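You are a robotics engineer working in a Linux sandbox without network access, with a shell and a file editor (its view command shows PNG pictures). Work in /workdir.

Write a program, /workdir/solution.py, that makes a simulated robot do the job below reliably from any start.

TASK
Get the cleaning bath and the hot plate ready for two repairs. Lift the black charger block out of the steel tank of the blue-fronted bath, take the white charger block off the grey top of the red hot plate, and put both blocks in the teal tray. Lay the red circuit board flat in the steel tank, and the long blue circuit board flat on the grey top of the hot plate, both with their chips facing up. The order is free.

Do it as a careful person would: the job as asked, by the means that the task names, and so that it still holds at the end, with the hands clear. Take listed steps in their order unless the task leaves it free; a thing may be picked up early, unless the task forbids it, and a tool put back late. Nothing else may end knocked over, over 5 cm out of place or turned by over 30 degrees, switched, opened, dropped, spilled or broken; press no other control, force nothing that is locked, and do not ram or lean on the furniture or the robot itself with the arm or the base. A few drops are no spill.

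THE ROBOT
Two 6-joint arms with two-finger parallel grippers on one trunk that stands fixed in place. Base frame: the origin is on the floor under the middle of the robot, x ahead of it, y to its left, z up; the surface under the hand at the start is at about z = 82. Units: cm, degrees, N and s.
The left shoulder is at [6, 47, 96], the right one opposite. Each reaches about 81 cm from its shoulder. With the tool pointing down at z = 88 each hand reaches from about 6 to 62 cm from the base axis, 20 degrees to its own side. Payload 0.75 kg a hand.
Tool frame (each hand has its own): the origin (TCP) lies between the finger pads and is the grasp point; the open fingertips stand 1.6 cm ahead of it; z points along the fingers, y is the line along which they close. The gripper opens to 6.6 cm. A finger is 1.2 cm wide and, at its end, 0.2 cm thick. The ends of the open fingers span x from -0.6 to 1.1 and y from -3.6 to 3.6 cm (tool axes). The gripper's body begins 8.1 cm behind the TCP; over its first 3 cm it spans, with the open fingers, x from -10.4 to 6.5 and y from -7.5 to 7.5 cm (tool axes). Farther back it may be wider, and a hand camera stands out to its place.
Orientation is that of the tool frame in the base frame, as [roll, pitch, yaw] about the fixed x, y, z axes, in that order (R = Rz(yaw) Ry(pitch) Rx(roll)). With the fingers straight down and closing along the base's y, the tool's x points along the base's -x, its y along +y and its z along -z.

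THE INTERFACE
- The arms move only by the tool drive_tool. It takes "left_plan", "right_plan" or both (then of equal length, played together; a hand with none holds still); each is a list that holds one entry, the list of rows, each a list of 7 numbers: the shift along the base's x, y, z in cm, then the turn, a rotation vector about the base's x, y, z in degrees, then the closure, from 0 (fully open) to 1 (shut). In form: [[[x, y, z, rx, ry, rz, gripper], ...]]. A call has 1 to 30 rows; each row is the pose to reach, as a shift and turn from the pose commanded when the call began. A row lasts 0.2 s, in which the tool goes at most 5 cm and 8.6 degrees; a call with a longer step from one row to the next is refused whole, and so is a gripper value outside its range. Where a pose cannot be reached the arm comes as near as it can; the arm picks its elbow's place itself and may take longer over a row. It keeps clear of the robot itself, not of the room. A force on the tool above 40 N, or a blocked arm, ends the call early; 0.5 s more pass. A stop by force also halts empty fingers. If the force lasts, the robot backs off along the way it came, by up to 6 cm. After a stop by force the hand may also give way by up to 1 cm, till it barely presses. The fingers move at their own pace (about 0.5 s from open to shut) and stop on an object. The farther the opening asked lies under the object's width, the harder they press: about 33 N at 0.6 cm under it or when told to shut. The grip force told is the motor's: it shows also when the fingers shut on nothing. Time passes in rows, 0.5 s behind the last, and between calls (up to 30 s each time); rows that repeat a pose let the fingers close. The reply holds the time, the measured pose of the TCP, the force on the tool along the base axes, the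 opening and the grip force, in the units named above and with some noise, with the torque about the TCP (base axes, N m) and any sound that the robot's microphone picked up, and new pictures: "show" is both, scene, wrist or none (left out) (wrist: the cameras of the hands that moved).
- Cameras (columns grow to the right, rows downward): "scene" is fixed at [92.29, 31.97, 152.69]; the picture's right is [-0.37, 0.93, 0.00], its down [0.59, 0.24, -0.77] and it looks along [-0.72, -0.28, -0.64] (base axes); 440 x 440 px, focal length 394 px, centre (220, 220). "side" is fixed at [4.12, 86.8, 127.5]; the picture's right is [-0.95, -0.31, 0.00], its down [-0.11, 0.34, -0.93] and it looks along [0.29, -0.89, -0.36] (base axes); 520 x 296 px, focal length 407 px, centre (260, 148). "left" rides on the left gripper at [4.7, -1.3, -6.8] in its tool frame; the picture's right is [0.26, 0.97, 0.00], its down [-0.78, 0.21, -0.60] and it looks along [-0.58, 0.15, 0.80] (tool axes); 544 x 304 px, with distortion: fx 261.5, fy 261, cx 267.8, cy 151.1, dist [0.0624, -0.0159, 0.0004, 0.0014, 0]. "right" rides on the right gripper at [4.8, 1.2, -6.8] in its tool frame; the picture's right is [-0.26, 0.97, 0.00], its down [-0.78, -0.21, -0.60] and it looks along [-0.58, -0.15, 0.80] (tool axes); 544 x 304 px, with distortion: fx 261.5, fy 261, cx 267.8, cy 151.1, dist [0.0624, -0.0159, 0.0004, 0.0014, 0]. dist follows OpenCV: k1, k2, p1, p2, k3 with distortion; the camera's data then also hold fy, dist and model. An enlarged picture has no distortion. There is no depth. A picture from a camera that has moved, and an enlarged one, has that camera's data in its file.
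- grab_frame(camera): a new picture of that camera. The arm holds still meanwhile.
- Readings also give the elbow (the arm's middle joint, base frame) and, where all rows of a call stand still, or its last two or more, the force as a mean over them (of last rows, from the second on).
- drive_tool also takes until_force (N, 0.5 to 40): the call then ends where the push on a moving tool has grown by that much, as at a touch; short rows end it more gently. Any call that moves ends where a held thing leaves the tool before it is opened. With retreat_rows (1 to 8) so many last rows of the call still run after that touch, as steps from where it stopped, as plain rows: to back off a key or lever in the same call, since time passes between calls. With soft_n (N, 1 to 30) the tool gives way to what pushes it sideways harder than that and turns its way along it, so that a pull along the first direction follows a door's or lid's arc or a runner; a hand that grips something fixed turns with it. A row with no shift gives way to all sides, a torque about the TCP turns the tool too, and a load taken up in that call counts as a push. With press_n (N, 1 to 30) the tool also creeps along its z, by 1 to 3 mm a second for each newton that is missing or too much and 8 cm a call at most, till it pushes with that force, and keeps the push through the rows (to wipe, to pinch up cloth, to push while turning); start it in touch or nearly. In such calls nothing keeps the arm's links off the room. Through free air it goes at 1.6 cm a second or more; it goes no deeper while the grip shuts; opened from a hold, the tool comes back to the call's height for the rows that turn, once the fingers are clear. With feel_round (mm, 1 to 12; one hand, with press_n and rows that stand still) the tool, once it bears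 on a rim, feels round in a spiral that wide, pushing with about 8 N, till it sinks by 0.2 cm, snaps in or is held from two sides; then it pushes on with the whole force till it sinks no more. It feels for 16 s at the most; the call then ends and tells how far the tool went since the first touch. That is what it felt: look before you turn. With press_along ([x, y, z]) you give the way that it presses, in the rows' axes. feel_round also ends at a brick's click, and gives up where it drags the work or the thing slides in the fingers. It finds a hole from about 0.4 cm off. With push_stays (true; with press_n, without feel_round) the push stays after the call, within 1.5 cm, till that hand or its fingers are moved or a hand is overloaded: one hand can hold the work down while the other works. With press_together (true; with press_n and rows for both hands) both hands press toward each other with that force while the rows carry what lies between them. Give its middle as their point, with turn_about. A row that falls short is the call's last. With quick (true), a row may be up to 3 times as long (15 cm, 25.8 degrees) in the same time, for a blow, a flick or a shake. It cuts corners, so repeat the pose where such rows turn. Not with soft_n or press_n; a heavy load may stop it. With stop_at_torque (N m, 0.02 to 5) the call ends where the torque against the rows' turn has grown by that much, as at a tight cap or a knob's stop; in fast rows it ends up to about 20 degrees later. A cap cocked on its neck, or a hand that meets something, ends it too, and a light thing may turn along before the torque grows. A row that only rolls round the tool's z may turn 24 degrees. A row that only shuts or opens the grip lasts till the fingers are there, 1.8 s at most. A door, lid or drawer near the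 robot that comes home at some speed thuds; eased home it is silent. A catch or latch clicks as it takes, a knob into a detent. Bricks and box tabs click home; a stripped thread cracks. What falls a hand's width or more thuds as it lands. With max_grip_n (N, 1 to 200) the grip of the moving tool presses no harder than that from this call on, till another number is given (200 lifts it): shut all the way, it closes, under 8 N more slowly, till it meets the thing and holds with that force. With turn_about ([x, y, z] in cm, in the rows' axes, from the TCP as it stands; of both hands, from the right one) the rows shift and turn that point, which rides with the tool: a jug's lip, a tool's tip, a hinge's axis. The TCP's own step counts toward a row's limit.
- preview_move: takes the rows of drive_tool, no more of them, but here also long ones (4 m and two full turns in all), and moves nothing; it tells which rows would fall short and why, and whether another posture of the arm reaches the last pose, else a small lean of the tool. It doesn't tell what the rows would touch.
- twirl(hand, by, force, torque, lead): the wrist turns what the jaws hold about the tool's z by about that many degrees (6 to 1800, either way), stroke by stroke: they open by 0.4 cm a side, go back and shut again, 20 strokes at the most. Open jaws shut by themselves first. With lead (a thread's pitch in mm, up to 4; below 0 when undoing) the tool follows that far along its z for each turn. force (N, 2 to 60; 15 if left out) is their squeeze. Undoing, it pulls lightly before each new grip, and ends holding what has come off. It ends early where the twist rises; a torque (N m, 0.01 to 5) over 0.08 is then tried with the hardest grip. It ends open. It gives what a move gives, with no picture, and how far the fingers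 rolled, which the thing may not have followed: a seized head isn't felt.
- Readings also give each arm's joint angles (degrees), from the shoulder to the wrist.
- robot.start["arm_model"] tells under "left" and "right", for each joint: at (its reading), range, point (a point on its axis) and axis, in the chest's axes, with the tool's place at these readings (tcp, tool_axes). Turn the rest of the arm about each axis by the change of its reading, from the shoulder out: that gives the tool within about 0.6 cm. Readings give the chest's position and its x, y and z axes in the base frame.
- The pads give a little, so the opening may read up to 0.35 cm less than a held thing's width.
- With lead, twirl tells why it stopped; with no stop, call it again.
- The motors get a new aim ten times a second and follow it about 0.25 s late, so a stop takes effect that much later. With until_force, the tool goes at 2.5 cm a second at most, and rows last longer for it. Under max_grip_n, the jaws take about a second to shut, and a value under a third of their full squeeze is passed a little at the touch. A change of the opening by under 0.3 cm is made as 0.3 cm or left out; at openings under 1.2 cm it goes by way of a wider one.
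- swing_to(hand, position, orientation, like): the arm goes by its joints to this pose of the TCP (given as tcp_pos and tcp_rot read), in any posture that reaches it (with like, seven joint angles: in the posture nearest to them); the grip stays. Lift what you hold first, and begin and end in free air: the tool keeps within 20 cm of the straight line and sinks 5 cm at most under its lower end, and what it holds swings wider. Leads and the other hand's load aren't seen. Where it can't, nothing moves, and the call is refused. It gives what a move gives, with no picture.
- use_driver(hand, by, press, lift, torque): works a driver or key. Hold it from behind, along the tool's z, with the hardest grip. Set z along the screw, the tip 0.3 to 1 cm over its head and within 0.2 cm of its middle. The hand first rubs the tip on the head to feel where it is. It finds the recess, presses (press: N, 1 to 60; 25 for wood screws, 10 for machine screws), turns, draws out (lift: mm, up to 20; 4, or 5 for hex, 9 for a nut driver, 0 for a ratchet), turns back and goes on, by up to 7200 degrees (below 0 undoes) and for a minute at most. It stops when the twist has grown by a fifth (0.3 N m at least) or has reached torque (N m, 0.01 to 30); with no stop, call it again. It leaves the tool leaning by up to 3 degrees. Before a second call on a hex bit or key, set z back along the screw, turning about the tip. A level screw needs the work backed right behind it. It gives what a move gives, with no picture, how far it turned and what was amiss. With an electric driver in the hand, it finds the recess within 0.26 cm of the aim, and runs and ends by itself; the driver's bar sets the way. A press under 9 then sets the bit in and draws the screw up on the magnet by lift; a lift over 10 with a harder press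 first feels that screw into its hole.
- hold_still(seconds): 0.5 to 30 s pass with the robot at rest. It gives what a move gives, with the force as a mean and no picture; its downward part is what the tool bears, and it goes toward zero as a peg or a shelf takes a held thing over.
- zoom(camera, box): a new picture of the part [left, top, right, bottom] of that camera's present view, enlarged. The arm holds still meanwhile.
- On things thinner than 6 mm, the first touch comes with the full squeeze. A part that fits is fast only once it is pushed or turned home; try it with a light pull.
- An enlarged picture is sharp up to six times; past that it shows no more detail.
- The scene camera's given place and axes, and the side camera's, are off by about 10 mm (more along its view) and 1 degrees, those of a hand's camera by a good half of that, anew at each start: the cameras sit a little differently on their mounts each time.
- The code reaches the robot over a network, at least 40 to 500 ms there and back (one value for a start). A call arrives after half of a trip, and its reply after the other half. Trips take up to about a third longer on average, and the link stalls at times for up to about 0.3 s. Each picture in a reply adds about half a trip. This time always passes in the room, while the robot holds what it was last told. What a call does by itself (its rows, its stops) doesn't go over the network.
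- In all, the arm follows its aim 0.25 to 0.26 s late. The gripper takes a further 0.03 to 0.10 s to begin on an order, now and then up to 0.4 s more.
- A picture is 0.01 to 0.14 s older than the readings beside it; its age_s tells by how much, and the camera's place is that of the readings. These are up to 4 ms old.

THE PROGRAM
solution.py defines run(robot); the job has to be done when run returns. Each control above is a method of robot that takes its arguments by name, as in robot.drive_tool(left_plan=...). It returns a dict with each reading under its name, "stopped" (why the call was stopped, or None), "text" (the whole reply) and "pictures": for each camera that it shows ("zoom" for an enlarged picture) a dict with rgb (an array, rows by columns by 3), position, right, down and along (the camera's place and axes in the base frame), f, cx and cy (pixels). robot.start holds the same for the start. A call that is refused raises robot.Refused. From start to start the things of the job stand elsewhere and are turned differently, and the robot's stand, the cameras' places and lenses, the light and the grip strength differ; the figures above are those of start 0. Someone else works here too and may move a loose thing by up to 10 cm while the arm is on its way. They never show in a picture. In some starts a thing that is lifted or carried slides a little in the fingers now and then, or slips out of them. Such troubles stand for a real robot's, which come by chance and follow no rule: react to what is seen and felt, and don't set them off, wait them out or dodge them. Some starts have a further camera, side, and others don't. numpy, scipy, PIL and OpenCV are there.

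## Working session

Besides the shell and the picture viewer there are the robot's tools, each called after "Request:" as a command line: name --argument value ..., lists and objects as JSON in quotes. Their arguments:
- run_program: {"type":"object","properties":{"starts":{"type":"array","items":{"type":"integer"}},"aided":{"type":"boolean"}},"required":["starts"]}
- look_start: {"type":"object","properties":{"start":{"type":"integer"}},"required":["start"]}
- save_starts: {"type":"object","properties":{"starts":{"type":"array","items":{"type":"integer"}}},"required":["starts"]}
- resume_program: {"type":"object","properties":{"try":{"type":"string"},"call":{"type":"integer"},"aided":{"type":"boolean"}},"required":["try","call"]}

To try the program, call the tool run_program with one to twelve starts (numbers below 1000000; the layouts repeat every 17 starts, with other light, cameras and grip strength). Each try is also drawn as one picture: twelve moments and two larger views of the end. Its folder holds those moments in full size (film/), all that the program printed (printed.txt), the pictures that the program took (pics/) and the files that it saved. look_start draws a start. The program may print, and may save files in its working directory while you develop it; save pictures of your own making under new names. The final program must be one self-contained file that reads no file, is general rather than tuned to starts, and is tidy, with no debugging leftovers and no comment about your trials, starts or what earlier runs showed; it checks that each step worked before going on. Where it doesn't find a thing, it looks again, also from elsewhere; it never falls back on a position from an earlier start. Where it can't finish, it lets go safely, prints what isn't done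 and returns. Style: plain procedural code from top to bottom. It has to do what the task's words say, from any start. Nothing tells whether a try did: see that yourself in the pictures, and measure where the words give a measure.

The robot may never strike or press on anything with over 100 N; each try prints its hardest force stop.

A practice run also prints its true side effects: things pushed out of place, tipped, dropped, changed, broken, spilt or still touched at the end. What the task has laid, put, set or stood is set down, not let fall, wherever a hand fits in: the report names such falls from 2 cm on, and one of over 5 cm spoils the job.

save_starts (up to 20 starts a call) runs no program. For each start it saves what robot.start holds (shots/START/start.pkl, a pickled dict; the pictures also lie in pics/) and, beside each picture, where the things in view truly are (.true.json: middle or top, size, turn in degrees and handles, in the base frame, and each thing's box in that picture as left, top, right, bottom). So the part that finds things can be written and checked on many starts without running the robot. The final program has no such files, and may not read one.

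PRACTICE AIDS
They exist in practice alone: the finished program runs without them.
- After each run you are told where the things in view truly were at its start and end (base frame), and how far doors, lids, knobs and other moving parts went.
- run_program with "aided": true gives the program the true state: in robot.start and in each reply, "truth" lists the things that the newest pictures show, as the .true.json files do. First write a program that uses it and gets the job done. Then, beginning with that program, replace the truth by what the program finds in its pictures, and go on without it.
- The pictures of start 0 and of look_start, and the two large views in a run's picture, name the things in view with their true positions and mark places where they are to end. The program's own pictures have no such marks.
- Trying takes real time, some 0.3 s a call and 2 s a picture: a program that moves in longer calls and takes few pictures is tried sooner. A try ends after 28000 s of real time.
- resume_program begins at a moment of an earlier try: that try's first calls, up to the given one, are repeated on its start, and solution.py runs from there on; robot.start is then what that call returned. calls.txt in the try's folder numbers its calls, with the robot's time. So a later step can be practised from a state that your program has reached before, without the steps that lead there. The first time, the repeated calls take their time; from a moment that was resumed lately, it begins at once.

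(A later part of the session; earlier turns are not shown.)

Request:
run_program --starts '[310,311,312,313,314,315]' --aided true

```text
start 310: the program ran to its end; ended at 797 s after 395 calls; force stops 0; side effects: charger main was dropped, not set down; wall charger was let fall 18 cm into its place; picture: runs/018_start310/film.png
truly, at the start (base frame, cm): wall charger middle [36.6, 28.1, 92.5], turned -92.0 degrees; job tray middle [41.0, 0.0, 83.2], turned 0.0 degrees; wall charger middle [44.0, -33.5, 92.5], turned -142.0 degrees; logic board middle [27.7, 3.7, 82.2], turned -18.0 degrees; ultrasonic bath tank top [36.7, 28.1, 91.2], turned -90.0 degrees; logic board middle [31.0, -16.1, 82.2], turned -114.0 degrees; preheater plate top [39.0, -34.0, 91.2], turned -90.0 degrees; ultrasonic bath stop button middle [27.8, 20.4, 87.0], slid to -0.0 (shut 0.0, open 0.3); ultrasonic bath start button middle [27.8, 24.0, 87.0], slid to -0.0 (shut 0.0, open 0.3); ultrasonic bath middle [36.7, 28.1, 89.3], turned -90.0 degrees; ultrasonic bath time dial middle [27.0, 29.0, 86.5], turned to 120.0 degrees (shut 0.0, open 240.0); preheater heat dial middle [29.0, -34.3, 85.6], turned to 0.0 degrees (shut 0.0, open 240.0); preheater middle [39.0, -34.0, 86.6], turned -90.0 degrees; preheater power switch middle [29.6, -40.5, 86.0], turned to -12.0 degrees (shut -12.0, open 12.0); mended lead right plug middle [53.0, -12.6, 82.6], turned -88.0 degrees; mended lead left plug middle [52.0, 13.6, 82.6], turned -88.0 degrees
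truly, at the end (base frame, cm): wall charger middle [42.4, 15.1, 84.0], turned -60.0 degrees; job tray middle [41.6, 0.1, 83.2], turned -1.0 degrees; wall charger middle [40.8, -4.8, 83.7], turned -1.0 degrees; logic board middle [36.3, 28.6, 91.4], turned 89.0 degrees; ultrasonic bath tank top [36.7, 28.1, 91.2], turned -90.0 degrees; logic board middle [38.5, -34.2, 91.4], turned -130.0 degrees; preheater plate top [39.0, -34.0, 91.2], turned -90.0 degrees; ultrasonic bath time dial middle [27.0, 29.0, 86.5], turned to 120.0 degrees (shut 0.0, open 240.0); preheater heat dial middle [29.0, -34.3, 85.6], turned to 0.0 degrees (shut 0.0, open 240.0); preheater power switch middle [29.6, -40.5, 86.0], turned to -12.0 degrees (shut -12.0, open 12.0); ultrasonic bath start button middle [27.8, 24.0, 87.0], slid to -0.0 (shut 0.0, open 0.3); ultrasonic bath middle [36.7, 28.1, 89.3], turned -90.0 degrees; ultrasonic bath stop button middle [27.8, 20.4, 87.0], slid to -0.0 (shut 0.0, open 0.3); preheater middle [39.0, -34.0, 86.6], turned -90.0 degrees; ultrasonic bath plug middle [43.1, 47.0, 84.1], turned -87.0 degrees; ultrasonic bath cord middle [43.8, 38.0, 83.1]
truly, parts that move: ultrasonic bath stop button slides from 0 (shut) to 3 (open) mm: -0 at the start, -0 to -0 on the way, -0 at the end; ultrasonic bath start button slides from 0 (shut) to 3 (open) mm: -0 at the start, -0 to -0 on the way, -0 at the end; ultrasonic bath time dial turns from 0 (shut) to 240 (open) degrees: 120 at the start, 120 to 120 on the way, 120 at the end; preheater heat dial turns from 0 (shut) to 240 (open) degrees: 0 at the start, 0 to 0 on the way, 0 at the end; preheater power switch turns from -12 (shut) to 12 (open) degrees: -12 at the start, -12 to -12 on the way, -12 at the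 end; board holder screw knob turns from 0 (shut) to 630 (open) degrees: 0 at the start, 0 to 0 on the way, 0 at the end
                                                                                                                                                                                                                                                                                                                                                                                                                                                                                                                                                                                                                                                                                                                                                                                                                                                                                                                                                                                                                                                                                                                                                                                                                                                                                                                                                                                                                                                                                                                                                                                                                                                                                                                                                                                                                                                                                                                                                                                                                                                                                                                                                                                                                                                                                                                                                ['diff',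 'diff', 'white charger:FAILED', 'moved? blue board', 'blue board:ok', '!heard', 'black charger:FAILED', 'slid', 'red board:ok', 'slid', 'white charger:ok', 'blue board:ok', 'black charger:FAILED', 'red board:ok'] 395 calls 93 pictures

start 311: the program ran to its end; ended at 654 s after 376 calls; force stops 0; side effects: charger main was dropped, not set down; wall charger was let fall 17 cm into its place; picture: runs/018_start311/film.png
truly, at the start (base frame, cm): wall charger middle [36.6, 33.1, 92.5], turned -92.0 degrees; job tray middle [42.2, 5.8, 83.4], turned -4.0 degrees; wall charger middle [37.5, -34.0, 92.5], turned -144.0 degrees; logic board middle [29.8, 10.7, 82.2], turned 3.0 degrees; ultrasonic bath tank top [36.7, 33.0, 91.2], turned -90.0 degrees; logic board middle [32.1, -13.7, 82.2], turned -36.0 degrees; preheater plate top [39.0, -29.0, 91.2], turned -90.0 degrees; preheater middle [39.0, -29.0, 86.6], turned -90.0 degrees; ultrasonic bath middle [36.8, 33.0, 89.3], turned -90.0 degrees; preheater heat dial middle [28.9, -29.3, 85.6], turned to 0.0 degrees (shut 0.0, open 240.0); mended lead left half middle [52.1, 12.3, 82.4]; sleeved splice middle [52.5, 5.5, 82.6], turned -88.0 degrees; mended lead left plug middle [52.0, 18.6, 82.6], turned -88.0 degrees; mended lead right plug middle [53.0, -7.6, 82.6], turned -88.0 degrees; tweezers middle [52.0, -18.0, 82.4], turned -80.0 degrees; mended lead right half middle [52.9, -1.4, 82.4]
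truly, at the end (base frame, cm): wall charger middle [41.4, 11.3, 83.7], turned 34.0 degrees; job tray middle [41.2, 5.1, 83.2], turned -4.0 degrees; wall charger middle [40.8, 1.5, 83.7], turned 147.0 degrees; logic board middle [36.4, 34.3, 91.4], turned 90.0 degrees; ultrasonic bath tank top [36.7, 33.1, 91.2], turned -90.0 degrees; logic board middle [38.3, -29.1, 91.4], turned -59.0 degrees; preheater plate top [39.0, -29.0, 91.2], turned -90.0 degrees; preheater power switch middle [29.6, -35.5, 86.0], turned to -12.0 degrees (shut -12.0, open 12.0); ultrasonic bath middle [36.8, 33.1, 89.3], turned -90.0 degrees; preheater heat dial middle [29.0, -29.3, 85.6], turned to 0.0 degrees (shut 0.0, open 240.0); preheater middle [39.0, -29.0, 86.6], turned -90.0 degrees; ultrasonic bath cord middle [43.8, 43.0, 83.1]; ultrasonic bath plug middle [43.0, 52.0, 84.1], turned -87.0 degrees; preheater cord middle [51.1, -33.9, 83.7]; screwdriver middle [50.7, -37.2, 82.6], turned 0.0 degrees; preheater plug middle [56.0, -39.0, 84.3], turned -90.0 degrees
truly, parts that move: preheater heat dial turns from 0 (shut) to 240 (open) degrees: 0 at the start, 0 to 0 on the way, 0 at the end; board holder screw knob turns from 0 (shut) to 630 (open) degrees: 0 at the start, 0 to 0 on the way, 0 at the end; ultrasonic bath time dial turns from 0 (shut) to 240 (open) degrees: 120 at the start, 120 to 120 on the way, 120 at the end; ultrasonic bath start button slides from 0 (shut) to 3 (open) mm: -0 at the start, -0 to -0 on the way, -0 at the end; ultrasonic bath stop button slides from 0 (shut) to 3 (open) mm: -0 at the start, -0 to -0 on the way, -0 at the end; preheater power switch turns from -12 (shut) to 12 (open) degrees: -12 at the start, -12 to -12 on the way, -12 at the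 end; board holder jaw slides from 0 (shut) to 14 (open) mm: 0 at the start, 0 to 0 on the way, 0 at the end
                                                                                                                                                                                                                                                                                                                                                                                                                                                                                                                                                                                                                                                                                                                                                                                                                                                                                                                                                                                                                                                                                                                                                                                                                                                                                                                                                                                                                                                                                                                                                                                                                                                                                                                                                                                                                                                                                                                                                                                                                                                                                                                                                                                                                                                                                                                                                                                 ['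!short', 'moved? white charger', 'white charger:ok', 'blue board:ok', 'black charger:ok', 'slid', 'red board:ok', 'white charger:ok', 'blue board:ok', 'black charger:ok', 'red board:ok'] 376 calls 82 pictures

start 312: the program ran to its end; ended at 833 s after 477 calls; force stops 0; side effects: charger main was dropped, not set down; wall charger was let fall 7 cm into its place; picture: runs/018_start312/film.png
truly, at the start (base frame, cm): wall charger middle [36.6, 33.1, 92.5], turned -92.0 degrees; job tray middle [41.0, 5.0, 83.2], turned 0.0 degrees; wall charger middle [40.1, -26.6, 92.5], turned -24.0 degrees; logic board middle [27.0, 9.6, 82.2], turned 117.0 degrees; ultrasonic bath tank top [36.7, 33.1, 91.2], turned -90.0 degrees; logic board middle [29.3, -13.4, 82.2], turned -66.0 degrees; preheater plate top [39.0, -29.0, 91.2], turned -90.0 degrees; ultrasonic bath stop button middle [27.8, 25.4, 87.0], slid to -0.0 (shut 0.0, open 0.3); ultrasonic bath start button middle [27.8, 29.0, 87.0], slid to -0.0 (shut 0.0, open 0.3); ultrasonic bath middle [36.7, 33.1, 89.3], turned -90.0 degrees; preheater middle [39.0, -29.0, 86.6], turned -90.0 degrees; preheater heat dial middle [29.0, -29.3, 85.6], turned to 0.0 degrees (shut 0.0, open 240.0); ultrasonic bath time dial middle [27.0, 34.0, 86.5], turned to 120.0 degrees (shut 0.0, open 240.0); mended lead right plug middle [53.0, -7.6, 82.6], turned -88.0 degrees; tweezers middle [52.0, -18.0, 82.4], turned -80.0 degrees; mended lead right half middle [52.9, -1.3, 82.4]
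truly, at the end (base frame, cm): wall charger middle [38.5, 10.2, 83.7], turned -129.0 degrees; job tray middle [40.4, 4.9, 83.2], turned 0.0 degrees; wall charger middle [40.8, 2.1, 83.7], turned -11.0 degrees; logic board middle [36.1, 32.9, 91.4], turned 89.0 degrees; ultrasonic bath tank top [36.6, 33.1, 91.2], turned -89.0 degrees; logic board middle [37.6, -29.0, 91.4], turned -89.0 degrees; preheater plate top [39.0, -29.0, 91.2], turned -90.0 degrees; ultrasonic bath time dial middle [27.0, 34.0, 86.5], turned to 120.0 degrees (shut 0.0, open 240.0); preheater power switch middle [29.6, -35.5, 86.0], turned to -12.0 degrees (shut -12.0, open 12.0); ultrasonic bath start button middle [27.7, 29.0, 87.0], slid to -0.0 (shut 0.0, open 0.3); preheater heat dial middle [29.0, -29.3, 85.6], turned to 0.0 degrees (shut 0.0, open 240.0); ultrasonic bath middle [36.7, 33.1, 89.3], turned -89.0 degrees; ultrasonic bath stop button middle [27.8, 25.4, 87.0], slid to -0.0 (shut 0.0, open 0.3); preheater middle [39.0, -29.0, 86.6], turned -90.0 degrees; ultrasonic bath cord middle [43.9, 43.1, 83.3]; ultrasonic bath plug middle [43.3, 52.1, 84.2], turned -86.0 degrees
truly, parts that move: ultrasonic bath stop button slides from 0 (shut) to 3 (open) mm: -0 at the start, -0 to -0 on the way, -0 at the end; ultrasonic bath start button slides from 0 (shut) to 3 (open) mm: -0 at the start, -0 to -0 on the way, -0 at the end; preheater heat dial turns from 0 (shut) to 240 (open) degrees: 0 at the start, 0 to 0 on the way, 0 at the end; ultrasonic bath time dial turns from 0 (shut) to 240 (open) degrees: 120 at the start, 120 to 120 on the way, 120 at the end; preheater power switch turns from -12 (shut) to 12 (open) degrees: -12 at the start, -12 to -12 on the way, -12 at the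 end; board holder screw knob turns from 0 (shut) to 630 (open) degrees: 0 at the start, 0 to 0 on the way, 0 at the end; board holder jaw slides from 0 (shut) to 14 (open) mm: 0 at the start, 0 to 0 on the way, 0 at the end
                                                                                                                                                                                                                                                                                                                                                                                                                                                                                                                                                                                                                                                                                                                                                                                                                                                                                                                                                                                                                                                                                                                                                                                                                                                                                                                                                                                                                                                                                                                                                                                                                                                                                                                                                                                                                                                                                                                                                                                                                                                                                                                                                                                                                                                               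                             ['!short', '!short', 'diff', 'moved? white charger', 'slid', 'moved? white charger', 'slid', 'slid', 'white charger:ok', 'slid', 'blue board:ok', '!heard', 'slid', 'black charger:ok', 'red board:ok', 'white charger:ok', 'blue board:ok', 'black charger:ok', 'red board:ok'] 477 calls 104 pictures

start 313: the program ran to its end; ended at 693 s after 351 calls; force stops 0; side effects: charger main was dropped, not set down; wall charger was let fall 20 cm into its place; picture: runs/018_start313/film.png
truly, at the start (base frame, cm): wall charger middle [41.6, 33.1, 92.5], turned -92.0 degrees; job tray middle [46.0, 5.0, 83.2], turned 0.0 degrees; wall charger middle [50.0, -24.8, 92.5], turned 34.0 degrees; logic board middle [32.8, 8.5, 82.2], turned 98.0 degrees; ultrasonic bath tank top [41.7, 33.1, 91.2], turned -90.0 degrees; logic board middle [31.4, -9.1, 82.2], turned -175.0 degrees; preheater plate top [44.0, -29.0, 91.2], turned -90.0 degrees; ultrasonic bath stop button middle [32.8, 25.4, 87.0], slid to -0.0 (shut 0.0, open 0.3); preheater heat dial middle [34.0, -29.3, 85.6], turned to 0.0 degrees (shut 0.0, open 240.0); ultrasonic bath start button middle [32.8, 29.0, 87.0], slid to -0.0 (shut 0.0, open 0.3); preheater middle [44.0, -29.0, 86.6], turned -90.0 degrees; ultrasonic bath time dial middle [32.0, 34.0, 86.5], turned to 120.0 degrees (shut 0.0, open 240.0); ultrasonic bath middle [41.7, 33.1, 89.3], turned -90.0 degrees; preheater power switch middle [34.6, -35.5, 86.0], turned to -12.0 degrees (shut -12.0, open 12.0); tweezers middle [57.0, -18.0, 82.4], turned -80.0 degrees; mended lead right plug middle [58.0, -7.6, 82.6], turned -88.0 degrees
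truly, at the end (base frame, cm): wall charger middle [47.3, 9.1, 83.7], turned -56.0 degrees; job tray middle [45.6, 5.7, 83.2], turned 0.0 degrees; wall charger middle [45.7, 0.9, 83.7], turned 152.0 degrees; logic board middle [40.7, 32.0, 91.4], turned 89.0 degrees; ultrasonic bath tank top [41.7, 33.1, 91.2], turned -90.0 degrees; logic board middle [43.9, -29.6, 91.4], turned 154.0 degrees; preheater plate top [44.0, -29.0, 91.2], turned -90.0 degrees; ultrasonic bath time dial middle [32.0, 34.0, 86.5], turned to 120.0 degrees (shut 0.0, open 240.0); ultrasonic bath start button middle [32.8, 29.0, 87.0], slid to -0.0 (shut 0.0, open 0.3); preheater power switch middle [34.6, -35.5, 86.0], turned to -12.0 degrees (shut -12.0, open 12.0); ultrasonic bath stop button middle [32.8, 25.4, 87.0], slid to -0.0 (shut 0.0, open 0.3); preheater heat dial middle [34.0, -29.3, 85.6], turned to 0.0 degrees (shut 0.0, open 240.0); ultrasonic bath middle [41.7, 33.1, 89.3], turned -90.0 degrees; preheater middle [44.0, -29.0, 86.6], turned -90.0 degrees; ultrasonic bath cord middle [48.8, 43.0, 83.1]; ultrasonic bath plug middle [48.0, 52.1, 84.1], turned -87.0 degrees
truly, parts that move: ultrasonic bath stop button slides from 0 (shut) to 3 (open) mm: -0 at the start, -0 to -0 on the way, -0 at the end; preheater heat dial turns from 0 (shut) to 240 (open) degrees: 0 at the start, 0 to 0 on the way, 0 at the end; ultrasonic bath start button slides from 0 (shut) to 3 (open) mm: -0 at the start, -0 to -0 on the way, -0 at the end; ultrasonic bath time dial turns from 0 (shut) to 240 (open) degrees: 120 at the start, 120 to 120 on the way, 120 at the end; preheater power switch turns from -12 (shut) to 12 (open) degrees: -12 at the start, -12 to -12 on the way, -12 at the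 end; board holder screw knob turns from 0 (shut) to 630 (open) degrees: 0 at the start, 0 to 0 on the way, 0 at the end
                                                                                                                                                                                                                                                                                                                                                                                                                                                                                                                                                                                                                                                                                                                                                                                                                                                                                                                                                                                                                                                                                                                                                                                                                                                                                                                                                                                                                                                                                                                                                                                                                                                                                                                                                                                                                                                                                                                                                                                                                                                                                                                                                                                                                                                                                                                               ['!heard',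 'moved? white charger', 'moved? white charger', '!short', 'white charger:ok', 'blue board:ok', 'moved? black charger', 'black charger:ok', 'red board:ok', 'white charger:ok', 'blue board:ok', 'black charger:ok', 'red board:ok'] 351 calls 77 pictures

start 314: the program ran to its end; ended at 566 s after 328 calls; force stops 0; side effects: charger main was dropped, not set down; wall charger was let fall 16 cm into its place; picture: runs/018_start314/film.png
truly, at the start (base frame, cm): wall charger middle [36.6, 33.1, 92.5], turned -92.0 degrees; job tray middle [41.0, 5.0, 83.2], turned 0.0 degrees; wall charger middle [42.0, -28.1, 92.5], turned -75.0 degrees; logic board middle [27.2, 7.1, 82.2], turned -101.0 degrees; ultrasonic bath tank top [36.7, 33.1, 91.2], turned -90.0 degrees; logic board middle [27.2, -11.9, 82.2], turned 54.0 degrees; preheater plate top [39.0, -29.0, 91.2], turned -90.0 degrees; preheater middle [39.0, -29.0, 86.6], turned -90.0 degrees; ultrasonic bath stop button middle [27.8, 25.4, 87.0], slid to -0.0 (shut 0.0, open 0.3); preheater heat dial middle [29.0, -29.3, 85.6], turned to 0.0 degrees (shut 0.0, open 240.0); ultrasonic bath start button middle [27.8, 29.0, 87.0], slid to -0.0 (shut 0.0, open 0.3); ultrasonic bath middle [36.7, 33.1, 89.3], turned -90.0 degrees; preheater power switch middle [29.6, -35.5, 86.0], turned to -12.0 degrees (shut -12.0, open 12.0); tweezers middle [52.0, -18.0, 82.4], turned -80.0 degrees; ultrasonic bath time dial middle [27.0, 34.0, 86.5], turned to 120.0 degrees (shut 0.0, open 240.0); mended lead right plug middle [53.0, -7.6, 82.6], turned -88.0 degrees
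truly, at the end (base frame, cm): wall charger middle [39.6, 8.0, 84.4], turned 13.0 degrees; job tray middle [40.9, 5.1, 83.2], turned -1.0 degrees; wall charger middle [41.0, 1.0, 83.7], turned -42.0 degrees; logic board middle [35.6, 32.4, 91.4], turned -89.0 degrees; ultrasonic bath tank top [36.7, 33.1, 91.2], turned -90.0 degrees; logic board middle [40.2, -30.2, 91.4], turned 21.0 degrees; preheater plate top [39.0, -29.0, 91.2], turned -90.0 degrees; preheater power switch middle [29.6, -35.5, 86.0], turned to -12.0 degrees (shut -12.0, open 12.0); ultrasonic bath middle [36.7, 33.1, 89.3], turned -90.0 degrees; preheater heat dial middle [29.0, -29.3, 85.6], turned to 0.0 degrees (shut 0.0, open 240.0); preheater middle [39.0, -29.0, 86.6], turned -90.0 degrees; ultrasonic bath cord middle [43.9, 43.1, 83.4]; ultrasonic bath plug middle [43.6, 52.1, 84.2], turned -88.0 degrees; preheater cord middle [51.1, -33.8, 83.7]; screwdriver middle [50.7, -37.2, 82.6], turned 0.0 degrees; preheater plug middle [56.1, -39.0, 84.3], turned -90.0 degrees
truly, parts that move: ultrasonic bath stop button slides from 0 (shut) to 3 (open) mm: -0 at the start, -0 to -0 on the way, -0 at the end; preheater heat dial turns from 0 (shut) to 240 (open) degrees: 0 at the start, 0 to 0 on the way, 0 at the end; ultrasonic bath start button slides from 0 (shut) to 3 (open) mm: -0 at the start, -0 to -0 on the way, -0 at the end; preheater power switch turns from -12 (shut) to 12 (open) degrees: -12 at the start, -12 to -12 on the way, -12 at the end; ultrasonic bath time dial turns from 0 (shut) to 240 (open) degrees: 120 at the start, 120 to 120 on the way, 120 at the end; board holder screw knob turns from 0 (shut) to 630 (open) degrees: 0 at the start, 0 to 0 on the way, 0 at the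 end; board holder jaw slides from 0 (shut) to 14 (open) mm: 0 at the start, 0 to 0 on the way, 0 at the end
                                                                                                                                                                                                                                                                                                                                                                                                                                                                                                                                                                                                                                                                                                                                                                                                                                                                                                                                                                                                                                                                                                                                                                                                                                                                                                                                                                                                                                                                                                                                                                                                                                                                                                                                                                                                                                                                                                                                                                                                                                                                                                                                                                                                                                                                                                                                                                                   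                              ['white charger:ok', 'blue board:ok', '!heard', 'black charger:ok', 'red board:ok', 'white charger:ok', 'blue board:ok', 'black charger:ok', 'red board:ok'] 328 calls 70 pictures

start 315: the program ran to its end; ended at 815 s after 438 calls; force stops 0; side effects: charger main was dropped, not set down; charger main was dropped, not set down; wall charger was let fall 14 cm into its place; wall charger was let fall 6 cm into its place; picture: runs/018_start315/film.png
truly, at the start (base frame, cm): wall charger middle [41.6, 33.1, 92.5], turned -92.0 degrees; job tray middle [46.0, 5.0, 83.2], turned 0.0 degrees; wall charger middle [48.7, -28.1, 92.5], turned 157.0 degrees; logic board middle [31.8, 9.8, 82.2], turned 136.0 degrees; ultrasonic bath tank top [41.7, 33.1, 91.2], turned -90.0 degrees; logic board middle [33.1, -14.8, 82.2], turned 120.0 degrees; preheater plate top [44.0, -29.0, 91.2], turned -90.0 degrees; ultrasonic bath stop button middle [32.8, 25.4, 87.0], slid to -0.0 (shut 0.0, open 0.3); ultrasonic bath start button middle [32.8, 29.0, 87.0], slid to -0.0 (shut 0.0, open 0.3); preheater heat dial middle [34.0, -29.3, 85.6], turned to 0.0 degrees (shut 0.0, open 240.0); preheater middle [44.0, -29.0, 86.6], turned -90.0 degrees; ultrasonic bath middle [41.7, 33.1, 89.3], turned -90.0 degrees; ultrasonic bath time dial middle [32.0, 34.0, 86.5], turned to 120.0 degrees (shut 0.0, open 240.0); preheater power switch middle [34.6, -35.5, 86.0], turned to -12.0 degrees (shut -12.0, open 12.0); mended lead left half middle [57.1, 12.3, 82.4]; tweezers middle [57.0, -18.0, 82.4], turned -80.0 degrees
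truly, at the end (base frame, cm): wall charger middle [44.5, 6.1, 84.4], turned 40.0 degrees; job tray middle [44.6, 3.6, 83.2], turned 1.0 degrees; wall charger middle [44.6, -1.0, 83.7], turned 176.0 degrees; logic board middle [40.6, 32.4, 91.4], turned 92.0 degrees; ultrasonic bath tank top [41.7, 33.1, 91.2], turned -90.0 degrees; logic board middle [43.0, -29.4, 91.4], turned 90.0 degrees; preheater plate top [44.0, -29.0, 91.2], turned -90.0 degrees; ultrasonic bath time dial middle [32.0, 34.0, 86.5], turned to 120.0 degrees (shut 0.0, open 240.0); preheater power switch middle [34.6, -35.5, 86.0], turned to -12.0 degrees (shut -12.0, open 12.0); preheater heat dial middle [34.0, -29.3, 85.6], turned to 0.0 degrees (shut 0.0, open 240.0); ultrasonic bath middle [41.7, 33.1, 89.3], turned -90.0 degrees; preheater middle [44.0, -29.0, 86.6], turned -90.0 degrees; ultrasonic bath cord middle [48.7, 43.0, 83.0]; ultrasonic bath plug middle [47.8, 52.2, 84.1], turned -86.0 degrees; preheater cord middle [56.1, -33.8, 83.7]; screwdriver middle [55.7, -37.2, 82.6], turned 0.0 degrees
truly, parts that move: ultrasonic bath stop button slides from 0 (shut) to 3 (open) mm: -0 at the start, -0 to -0 on the way, -0 at the end; ultrasonic bath start button slides from 0 (shut) to 3 (open) mm: -0 at the start, -0 to -0 on the way, -0 at the end; preheater heat dial turns from 0 (shut) to 240 (open) degrees: 0 at the start, 0 to 0 on the way, 0 at the end; ultrasonic bath time dial turns from 0 (shut) to 240 (open) degrees: 120 at the start, 120 to 120 on the way, 120 at the end; preheater power switch turns from -12 (shut) to 12 (open) degrees: -12 at the start, -12 to -12 on the way, -12 at the end; board holder screw knob turns from 0 (shut) to 630 (open) degrees: 0 at the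 start, 0 to 0 on the way, 0 at the end; board holder jaw slides from 0 (shut) to 14 (open) mm: 0 at the start, 0 to 0 on the way, 0 at the end
                                                                                                                                                                                                                                                                                                                                                                                                                                                                                                                                                                                                                                                                                                                                                                                                                                                                                                                                                                                                                                                                                                                                                                                                                                                                                                                                                                                                                                                                                                                                                                                                                                                                                                                                                                                                                                                                                                                                                                                                                                                                                                                                                                                                                                                                                                                      ['slid',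 'white charger:ok', 'slid', 'blue board:ok', '!short', 'black charger:ok', '! the held thing left the tool;', 'moved? red board', 'moved? red board', 'red board:ok', 'white charger:ok', 'blue board:ok', 'black charger:ok', 'red board:ok'] 438 calls 90 pictures
```

```bash
cd /workdir && grep -E "DROP|TRUTH|CHANGED|^[a-z].*:|slide |DELIV|FAILED|grip [0-9i]" runs/018_start310/printed.txt | sed -E "s/, \[[0-9.]+, [0-9.]+, [0-9.]+\]\)/)/g; s/ +/ /g" | cut -c1-175 | head -42; grep -E "find white" runs/018_start310/printed.txt | sed -n 5,60p | awk '{print $6,$7,$8,$9}' | awk '{split($3,a,"/"); if (a[1]>0.4) print}' | head -24 | tr '\n' ';'
```

```text
[ 84 150] TRUTH white charger (44.2,-33.3,91.2|-56) [([36.6, 28.1, 92.5], 2, [91.1, 93.9], -92.0), ([44.0, -33.5, 92.5], 0, [91.2, 93.8], -142.0)]
[ 84 150] grip 2.3 (array([0. , 0. , 0.2]), np.float64(-0.0), np.float64(0.0)) 6.6 1.4s
[ 96 172] DROP white charger row 5 at (43.4,-24.7,96.8|-23)
white charger: dropped on purpose
[126 268] CHANGED [[28.0, 3.0, 84.0], [39.0, 14.0, 84.0], [46.0, 13.0, 84.0]]
[132 281] TRUTH white charger (27.2,3.5,82.0|-87) [([36.6, 28.1, 92.5], 2, [91.1, 93.9], -92.0), ([27.0, 3.3, 83.8], 180, [82.5, 85.1], 4.0)]
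[132 281] grip 5.6 (array([0. , 0. , 0.2]), np.float64(180.0), np.float64(10.0)) 6.6 0.2s
[144 308] DROP white charger row 7 at (38.5,-2.1,90.7|64)
white charger: dropped on purpose
[162 346] CHANGED [[29.0, 5.0, 84.0], [32.0, -0.0, 84.0], [47.0, 12.0, 84.0]]
[168 359] TRUTH white charger (31.8,0.3,82.0|-63) [([36.6, 28.1, 92.5], 2, [91.1, 93.9], -92.0), ([31.4, 0.1, 83.3], 180, [82.0, 84.6], 26.0)]
[168 359] slide inf None None 0.0s
white charger: the right hand has no way to take the white charger
[168 359] FAILED white charger (31.8,0.3,82.0|-63)
[174 370] TRUTH blue board (31.0,-15.9,82.0|-24) [([26.1, 4.1, 82.2], 0, [82.0, 82.5], -23.0), ([31.0, -16.1, 82.2], 0, [82.0, 82.5], -114.0)]
[174 370] grip 1.9 (array([0., 0., 0.]), np.float64(180.0), np.float64(0.0)) 6.6 0.0s
[186 392] TRUTH blue board (38.2,-16.2,82.0|-24) [([26.1, 4.1, 82.2], 0, [82.0, 82.5], -23.0), ([38.1, -16.5, 82.2], 0, [82.0, 82.5], -113.0)]
[186 392] grip 2.6 (array([0., 0., 0.]), np.float64(-0.0), np.float64(0.0)) 6.6 0.0s
[216 447] TRUTH blue board (38.5,-33.9,91.2|-41) [([26.1, 4.1, 82.2], 0, [82.0, 82.5], -23.0), ([38.5, -34.2, 91.4], 0, [91.2, 91.7], -130.0)]
[216 447] DELIVERED blue board (38.5,-33.9,91.2|-41)
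[224 460] TRUTH black charger (35.8,27.8,91.2|-1) [([36.6, 28.1, 92.5], 2, [91.1, 93.9], -92.0), ([31.4, 0.1, 83.3], 180, [82.0, 84.6], 26.0)]
[224 460] grip 1.7 (array([0. , 0. , 0.2]), np.float64(-0.0), np.float64(0.0)) 6.6 0.2s
[236 480] DROP black charger row 13 at (40.8,3.9,96.6|-40)
black charger: dropped on purpose
[249 507] TRUTH black charger (41.6,14.7,82.0|-3) [([42.4, 15.1, 84.0], 90, [82.0, 86.0], -60.0), ([31.4, 0.1, 83.3], 180, [82.0, 84.6], 26.0)]
[249 507] slide inf None None 0.2s
black charger: the left hand has no way to take the black charger
[249 507] FAILED black charger (41.6,14.7,82.0|-3)
[255 520] TRUTH red board (25.3,3.9,82.0|69) [([26.1, 4.1, 82.2], 0, [82.0, 82.5], -23.0), ([38.5, -34.2, 91.4], 0, [91.2, 91.7], -130.0)]
[255 520] slide 2.3 (25.3,3.9,82.5|-120) [0. 5. 0.] 0.1s
[275 553] TRUTH red board (25.5,9.6,82.0|69) [([26.0, 9.9, 82.2], 0, [82.0, 82.5], -23.0), ([38.5, -34.2, 91.4], 0, [91.2, 91.7], -130.0)]
[275 553] grip 2.4 (array([-1., 0., 0.]), np.float64(180.0), np.float64(0.0)) 6.6 0.0s
[302 616] TRUTH red board (35.6,28.4,91.2|-180) [([36.3, 28.6, 91.4], 2, [91.0, 91.8], 89.0), ([38.5, -34.2, 91.4], 0, [91.2, 91.7], -130.0), ([57.0, 31.0, 82.4], 0, [82.2, 82
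[302 616] DELIVERED red board (35.6,28.4,91.2|-180)
[312 635] TRUTH white charger (31.0,0.4,82.0|-68) [([42.4, 15.1, 84.0], 90, [82.0, 86.0], -60.0), ([30.8, 0.2, 83.3], 180, [82.0, 84.6], 25.0)]
[312 635] slide 1.8 (31.0,0.4,84.6|60) [-3.5 0. 0. ] 0.3s
[334 674] TRUTH white charger (26.7,0.3,82.0|-66) [([42.4, 15.1, 84.0], 90, [82.0, 86.0], -60.0), ([26.5, 0.0, 83.3], 180, [82.0, 84.6], 25.0)]
[334 674] grip 2.0 (array([0. , 0. , 0.2]), np.float64(180.0), np.float64(0.0)) 6.6 0.6s
[366 729] TRUTH white charger (40.9,-4.4,82.4|-94) [([42.4, 15.1, 84.0], 90, [82.0, 86.0], -60.0), ([40.8, -4.8, 83.7], 180, [82.4, 85.0], -1.0)]
[366 729] DELIVERED white charger (40.9,-4.4,82.4|-94)
[369 735] TRUTH blue board (38.6,-34.0,91.2|-40) [([36.3, 28.6, 91.4], 2, [91.0, 91.8], 89.0), ([38.5, -34.2, 91.4], 0, [91.2, 91.7], -130.0)]
[369 735] DELIVERED blue board (38.6,-34.0,91.2|-40)
v[29] r14 0.41/0.38 (53.7,-36.3,82.0|89);v[29] r14 0.56/1.00 (56.8,-9.9,82.0|-97);v[30] r14 0.44/0.93 (54.3,-17.1,82.0|18);v[30] r14 0.43/0.52 (46.2,-10.1,82.0|-92);v[31] r14 0.46/0.60 (53.6,-20.6,82.0|-92);v[31] r14 0.49/0.62 (53.8,-21.5,82.0|-93);v[31] r14 0.46/0.54 (57.1,-23.7,82.0|-8);v[32] r14 0.44/1.00 (53.0,-19.4,82.0|-92);v[32] r14 0.48/1.00 (52.8,-19.7,82.0|-89);v[32] r14 0.53/1.00 (53.3,-19.4,82.0|-92);v[33] r14 0.49/0.45 (46.1,-26.3,82.0|-90);v[33] r14 0.59/0.52 (57.1,-21.6,82.0|-96);v[33] r14 0.63/0.54 (57.3,-20.8,82.0|-91);v[34] r14 0.45/0.83 (55.8,-18.4,82.0|179);v[34] r14 0.53/0.85 (53.7,-18.3,82.0|-93);v[35] r14 0.43/0.43 (39.4,-29.1,91.2|-90);v[35] r14 0.47/0.41 (38.1,-29.5,91.2|-91);v[35] r14 0.54/0.44 (37.8,-29.3,91.2|-93);v[36] r6 0.48/1.00 (26.9,3.6,82.0|-89);v[36] r6 0.56/1.00 (26.9,3.6,82.0|-88);v[36] r6 0.42/1.00 (27.9,5.0,82.0|-20);v[37] r6 0.59/1.00 (27.2,3.5,82.0|-87);v[37] r6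 0.54/1.00 (27.6,3.5,82.0|-87);v[37] r6 0.46/1.00 (26.5,0.7,82.0|-19);
```

```bash
cd /workdir; ls; ls dev src src_v4; wc -l src/*.py; cat dev/build.sh
```

```text
__pycache__
dev
pics
runs
shots
solution.py
src
src_v1
src_v2
src_v3
src_v4
start0
dev:
base.py
build.sh
calls.py
dbg.py
e1.py
e2.py
e3.py
e4.py
e5.py
e6.py
ev.sh
final_v4.py
fingerfit.py
layouts.py
lg.sh
lib.py
off.py
picks.py
show.py
slips.py
stops.py
t_all.py
t_conf.py
t_diff.py
t_end.py
t_end2.py
t_end3.py
t_face.py
t_fallen.py
t_false.py
t_find.py
t_multi.py
t_plan.py
t_prop.py
t_rec.py
t_see.py
t_stance.py
t_tray.py
t_tray2.py
t_tray3.py
x_drop.py
x_peek.py
x_rim.py
x_topple.py

src:
a_geom.py
b_arm.py
c_find.py
d_board.py
e_plan.py

src_v4:
a_geom.py
b_arm.py
c_find.py
d_board.py
e_plan.py
  140 src/a_geom.py
  205 src/b_arm.py
  256 src/c_find.py
   52 src/d_board.py
  510 src/e_plan.py
 1163 total
cd /workdir
if [ "$1" = final ]; then cat src/*.py > solution.py; else cat src/*.py dev/dbg.py $1 > solution.py; fi
python3 -m py_compile solution.py && wc -l solution.py
```

```bash
cd /workdir; cat src/a_geom.py src/b_arm.py
```

```text
"""Clear the cleaning bath and the hot plate, and lay a circuit board in each.

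All lengths are in cm and all angles in degrees, in the robot's base frame.  A pose is a pair (place, axes).
The pose of a hand is that of the point between its two fingertip edges.
"""
from itertools import product
from types import SimpleNamespace

import cv2
import numpy as np
from scipy.ndimage import map_coordinates, maximum_filter1d
from scipy.optimize import least_squares
from scipy.spatial.transform import Rotation

BENCH = 82.0
UP = np.array([0.0, 0.0, 1.0])
TIP = np.array([0.3, 0.0, 1.6])                 # the middle of the fingertip edges in the tool frame
OPEN = 6.6
FINGERS_DOWN = np.diag([-1.0, 1.0, -1.0])

WORK_AREA = (27.0, 46.0)                        # in x: between the bench's front edge and the tools behind
BACK = 57.0                                     # nothing of the job lies farther off than this
BOARD_RINGS = np.array([[-4.43, -1.86, 0.16], [4.43, -1.86, 0.16], [4.43, 1.86, 0.16], [-4.43, 1.86, 0.16]])


class Trouble(Exception):
    """A step did not work."""


class Hopeless(Trouble):
    """A step would not work however often it were tried."""


# ---------------------------------------------------------------- geometry

def turn(vector):
    return Rotation.from_rotvec(vector, degrees=True).as_matrix()


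def turn_vector(matrix):
    return Rotation.from_matrix(matrix).as_rotvec(degrees=True)


def spin(yaw):
    return turn([0.0, 0.0, yaw])


def wrap(angle, period=360.0):
    return (angle + period / 2) % period - period / 2


def unit(vector):
    return vector / np.linalg.norm(vector, axis=-1, keepdims=True)


def heading(axes):
    """The yaw of a thing or a hand, told by its y axis."""
    return np.degrees(np.arctan2(-axes[0, 1], axes[1, 1]))


def hand_axes(yaw, lean=0.0):
    """Fingers down with the camera looking along yaw; a lean swings the fingertips that way."""
    return spin(yaw) @ turn([0.0, -lean, 0.0]) @ FINGERS_DOWN


def inverse(pose):
    return -pose[0] @ pose[1], pose[1].T


def placed(pose, points):
    return pose[0] + np.asarray(points, float) @ pose[1].T


def local(pose, points):
    return (np.asarray(points, float) - pose[0]) @ pose[1]


def joined(outer, inner):
    return placed(outer, inner[0]), outer[1] @ inner[1]


def relative(outer, pose):
    return local(outer, pose[0]), outer[1].T @ pose[1]


def nudged(pose, change):
    """The pose shifted by change[:3] and turned about its own place by change[3:]."""
    return pose[0] + change[:3], turn(change[3:]) @ pose[1]


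def difference(pose, other):
    return np.r_[pose[0] - other[0], turn_vector(pose[1] @ other[1].T)]


def raised(pose, height):
    return pose[0] + height * UP, pose[1]


# ---------------------------------------------------------------- cameras

def make_view(picture):
    axes = np.array([picture["right"], picture["down"], picture["along"]], float).T
    return SimpleNamespace(
        rgb=np.asarray(picture["rgb"], np.float32),
        pose=(np.array(picture["position"], float), Rotation.from_matrix(axes).as_matrix()),
        focal=np.array([picture["f"], picture.get("fy", picture["f"])], float),
        centre=np.array([picture["cx"], picture["cy"]], float) - 0.5,
        dist=np.array(picture.get("dist", np.zeros(5)), float),
        clear=np.ones(picture["rgb"].shape[:2], np.float32))


def project(view, points, pose=None):
    """The pixels of points; those behind the camera land far outside the picture."""
    seen = local(pose or view.pose, points)
    x, y = (np.clip(seen[..., i] / np.maximum(seen[..., 2], 0.01), -1.7, 1.7) for i in (0, 1))
    k1, k2, p1, p2 = view.dist[:4]
    r2 = np.minimum(x * x + y * y, 2.5)
    radial = 1 + k1 * r2 + k2 * r2 * r2
    bent = np.stack([x * radial + 2 * p1 * x * y + p2 * (r2 + 2 * x * x),
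                     y * radial + p1 * (r2 + 2 * y * y) + 2 * p2 * x * y], -1)
    return np.where(seen[..., 2:] > 0.5, bent * view.focal + view.centre, -999.0)


def sample(image, pixels, order=1):
    return map_coordinates(image, [pixels[..., 1], pixels[..., 0]], order=order)


def grid(size, scale):
    """Points of a plane, scale to the cm, around its middle."""
    counts = [2 * int(round(side * scale / 2)) + 1 for side in size]
    x, y = np.meshgrid(*[(np.arange(n) - n // 2) / scale for n in counts])
    return np.stack([x, y, np.zeros_like(x)], -1)


def top_view(view, points):
    """The colours that the camera sees at a grid of points, and where it sees them at all."""
    pixels = project(view, points).astype(np.float32)
    return (cv2.remap(view.rgb, pixels, None, cv2.INTER_CUBIC, borderMode=cv2.BORDER_REPLICATE),
            cv2.remap(view.clear, pixels, None, cv2.INTER_LINEAR) > 0.99)



# ---------------------------------------------------------------- the arms

def make_hand(robot, name):
    model = robot.start["arm_model"][name]
    points = np.array(model["point"])
    hand = SimpleNamespace(
        robot=robot, name=name, side=1 if name == "left" else -1, reply=robot.start, opening=OPEN,
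        shoulder=points[1] + robot.start["chest position"],
        links=[np.linalg.norm(a - b) for a, b in ((points[3], points[1]), (points[5], points[3]))],
        length=np.linalg.norm(points[5] - model["tcp"]) + TIP[2],
        flaws=np.zeros(13), load=None, grip=None, overview=None)
    hand.aim = hand.wish = read_pose(hand)
    hand.mount = hand.given_mount = relative(hand.aim, make_view(robot.start["pictures"][name]).pose)
    return hand


def read_pose(hand):
    axes = Rotation.from_euler("xyz", hand.reply[hand.name + "_tcp_rot"], degrees=True).as_matrix()
    return hand.reply[hand.name + "_tcp_pos"] + axes @ TIP, axes


def gap(hand):
    return hand.reply[hand.name + "_finger_gap"]


def bearing(hand, point):
    return np.degrees(np.arctan2(point[1] - hand.shoulder[1], point[0] - hand.shoulder[0]))


def arm_shape(hand, pose):
    """Elbow and wrist for a pose of the hand."""
    wrist = pose[0] - hand.length * pose[1][:, 2]
    out = wrist - hand.shoulder
    span, (upper, fore) = np.linalg.norm(out), hand.links
    rise = np.arcsin(out[2] / span) + np.arccos(np.clip((span ** 2 + upper ** 2 - fore ** 2) / (2 * span * upper), -1, 1))
    return hand.shoulder + upper * (np.cos(rise) * unit(out * [1, 1, 0]) + np.sin(rise) * UP), wrist


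def wrist_roll(hand, pose):
    return wrap(heading(pose[1]) - bearing(hand, arm_shape(hand, pose)[1]))


def spare_reach(hand, pose):
    """How far the arm is from its limits at a pose, in cm or their like; below 0 it cannot get there."""
    elbow, wrist = arm_shape(hand, pose)
    span, bend = np.linalg.norm(wrist - hand.shoulder), np.degrees(np.arccos(unit(wrist - elbow) @ pose[1][:, 2]))
    return min(sum(hand.links) - 1.5 - span, span - 22, (bend - 20) / 3, (120 - bend) / 3,
               (160 - abs(wrist_roll(hand, pose))) / 5)


def flaw_effects(hand, pose):
    """How each flaw (six joint offsets, the tool's shift and turn, the stand's height) moves the hand."""
    elbow, wrist = arm_shape(hand, pose)
    across, forearm, tool = spin(bearing(hand, wrist))[:, 1], unit(wrist - elbow), pose[1][:, 2]
    axes = np.array([UP, across, across, forearm, unit(np.cross(forearm, tool)), tool])
    points = np.array([hand.shoulder, hand.shoulder, elbow, wrist, wrist, wrist])
    effects = np.zeros((6, 13))
    effects[:3, :6], effects[3:, :6] = np.radians(np.cross(axes, pose[0] - points)).T, axes.T
    effects[:3, 6:9], effects[3:, 9:12], effects[2, 12] = pose[1], pose[1], 1.0
    return effects


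def corrected(hand, pose):
    """The true pose of a hand that reads this one."""
    return nudged(pose, flaw_effects(hand, pose) @ hand.flaws)


def uncorrected(hand, pose):
    guess = nudged(pose, -flaw_effects(hand, pose) @ hand.flaws)
    return nudged(pose, -flaw_effects(hand, guess) @ hand.flaws)


def hand_pose(hand):
    return corrected(hand, read_pose(hand))


def drive(hand, poses, openings=None):
    """Command the poses, one a row, in the frame of the readings."""
    steps = list(zip(poses, openings or [hand.opening] * len(poses)))
    for first in range(0, len(steps), 30):
        part, tcp = steps[first:first + 30], placed(hand.aim, -TIP)
        rows = [np.r_[placed(pose, -TIP) - tcp, turn_vector(pose[1] @ hand.aim[1].T), 1 - opening / OPEN].tolist()
                for pose, opening in part]
        try:
            hand.reply = hand.robot.drive_tool(**{hand.name + "_plan": [rows]})
        except hand.robot.Refused as refusal:
            hand.wish = hand_pose(hand)
            raise Trouble(f"a move of the {hand.name} hand was refused ({refusal})")
        hand.aim, hand.opening = part[-1]
        astray = np.linalg.norm(difference(read_pose(hand), hand.aim) * [1, 1, 1, 0.3, 0.3, 0.3]) > 4.5
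        if hand.reply["stopped"] or "out of reach" in hand.reply["text"] or astray:
            hand.aim, hand.wish = read_pose(hand), hand_pose(hand)
            raise Trouble(f"the {hand.name} hand fell short of its aim ({hand.reply['stopped'] or 'out of reach'})")


def way(hand, start, end, step):
    """Poses along a straight line; the hand turns the way round that its wrist allows."""
    yaws = [wrist_roll(hand, pose) + bearing(hand, arm_shape(hand, pose)[1]) for pose in (start, end)]
    twist = yaws[1] - yaws[0]
    rest = turn_vector(spin(-twist) @ end[1] @ start[1].T)
    count = int(max(np.linalg.norm(end[0] - start[0]) / step, (abs(twist) + np.linalg.norm(rest)) / min(2.5 * step, 8.4))) + 1
    return [(start[0] + part * (end[0] - start[0]), spin(part * twist) @ turn(part * rest) @ start[1])
            for part in np.arange(1, count + 1) / count]


def in_reach(hand, pose):
    """The pose, drawn in toward the shoulder if the arm cannot stretch that far."""
    inward = unit((hand.shoulder - pose[0]) * [1, 1, 0])
    choices = ((pose[0] + distance * inward, pose[1]) for distance in np.arange(0, 15, 0.5))
    return next((choice for choice in choices if spare_reach(hand, uncorrected(hand, choice)) > -0.5), pose)


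def move(hand, waypoints, step=4.2):
    poses = [hand.aim]
    for pose in waypoints:
        hand.wish = in_reach(hand, pose)
        poses += way(hand, poses[-1], uncorrected(hand, hand.wish), step)
    drive(hand, poses[1:] + poses[-1:])


def steer(hand, pose, step=0.5):
    """Go on to a pose nearby, making up for how far the soft joints have left the hand off the last one."""
    poses = way(hand, hand.aim, nudged(hand.aim, difference(pose, hand_pose(hand))), step)
    hand.wish = pose
    drive(hand, poses + poses[-1:])


def set_opening(hand, opening):
    if abs(opening - gap(hand)) > 0.2 or opening != hand.opening:
        drive(hand, [hand.aim] * 4, [opening] * 4)


# ---------------------------------------------------------------- the hand cameras

def finger_edges():
    """Points along the three straight edges that outline each open fingertip, and the edges' directions."""
    edges = []
    for side in (-1, 1):
        near, far = (np.array([x, side * (OPEN / 2 - 0.012), 0.0]) for x in (0.49, -0.49))
        back = near + [0.0, side * 0.22, 0.0]
        own = [(far + [-0.877, side * 0.245, -2.5], far), (far, near), (back, back + [0.52, side * 1.08, -2.5])]
        edges += own if side < 0 else [edge[::-1] for edge in own]
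    parts = np.linspace(0.08, 0.92, 12)
    return (np.array([start + part * (end - start) for start, end in edges for part in parts]),
            np.array([end - start for start, end in edges for _ in parts]))


def find_mount(hand, views):
    """Find how the camera sits on the hand from the outline of the open fingers; tells what share of it fits."""
    view, (points, runs) = views[0], finger_edges()
    bright = cv2.GaussianBlur(np.max([each.rgb.max(2) for each in views], axis=0), (0, 0), 0.8)
    along = project(view, points + 0.01 * runs, hand.given_mount) - project(view, points, hand.given_mount)
    normals = unit(np.c_[-along[:, 1], along[:, 0]])
    steps = np.arange(-2.0, 2.01, 0.1)
    shifts = np.stack(np.meshgrid(steps, steps, steps[::3]), -1).reshape(-1, 1, 3)
    pixels = project(view, points - shifts, hand.given_mount)
    outside, inside = (sample(bright, pixels + side * 2.5 * normals) + 20 for side in (1, -1))
    contrast = np.minimum(np.log(outside / inside), 0.6).mean(1)
    change = np.r_[shifts[contrast.argmax(), 0], 0.0, 0.0, 0.0]
    for width in (4, 3, 2):
        offsets = np.arange(-width, width + 0.01, 0.1)
        pixels = project(view, points, nudged(hand.given_mount, change))
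        slope = np.gradient(sample(bright, pixels[:, None] + offsets[:, None] * normals[:, None], 3), axis=1)
        found, sharp = pixels + offsets[slope.argmax(1), None] * normals, slope.max(1) > 0.4

        def misses(change):
            off = project(view, points, nudged(hand.given_mount, change)) - found
            return np.r_[(off * normals).sum(1)[sharp], 0.8 * change[3:]]

        fit = least_squares(misses, change, loss="cauchy", f_scale=0.4)
        change = fit.x
    hand.mount = nudged(hand.given_mount, change)
    return np.sum(abs(fit.fun[:-3]) < 0.7) / len(points)


def free_of_fingers(hand, view):
    """1 where the fingers and their load leave the picture free."""
    clear = np.ones(view.rgb.shape[:2], np.uint8)
    rows, columns = clear.shape
    shapes = [project(view, local(hand.grip, hand.load.points * 1.15), hand.mount)] if hand.load else []
    for side in (-1, 1):
        corners = [[x, side * (gap(hand) / 2 - 0.1 + y), -height] for height, xs, ys in
                   ((-0.1, (-0.6, 0.6), (0.0, 0.45)), (5.0, (-2.4, 1.7), (0.3, 2.7))) for x in xs for y in ys]
        seen = local(hand.mount, corners)
        pixels = seen[:, :2] / seen[:, 2:] * view.focal + view.centre
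        shapes += [np.vstack([pixels, project(view, corners[:4], hand.mount)]),
                   np.vstack([pixels[4:], [[columns * (side > 0), rows], [pixels[4, 0], 1.2 * rows]]])]
    for shape in shapes:
        cv2.fillConvexPoly(clear, cv2.convexHull(shape[shape[:, 0] != -999].astype(np.int32)), 0)
    return clear.astype(np.float32)


def look(hand):
    view = make_view(hand.robot.grab_frame(camera=hand.name)["pictures"][hand.name])
    view.reading = joined(view.pose, inverse(hand.given_mount))
    return put_right(hand, view)


def put_right(hand, view):
    """Give a view the camera's true place, as far as it is known by now."""
    view.pose = joined(corrected(hand, view.reading), hand.mount)
    view.clear = free_of_fingers(hand, view)
    return view
```

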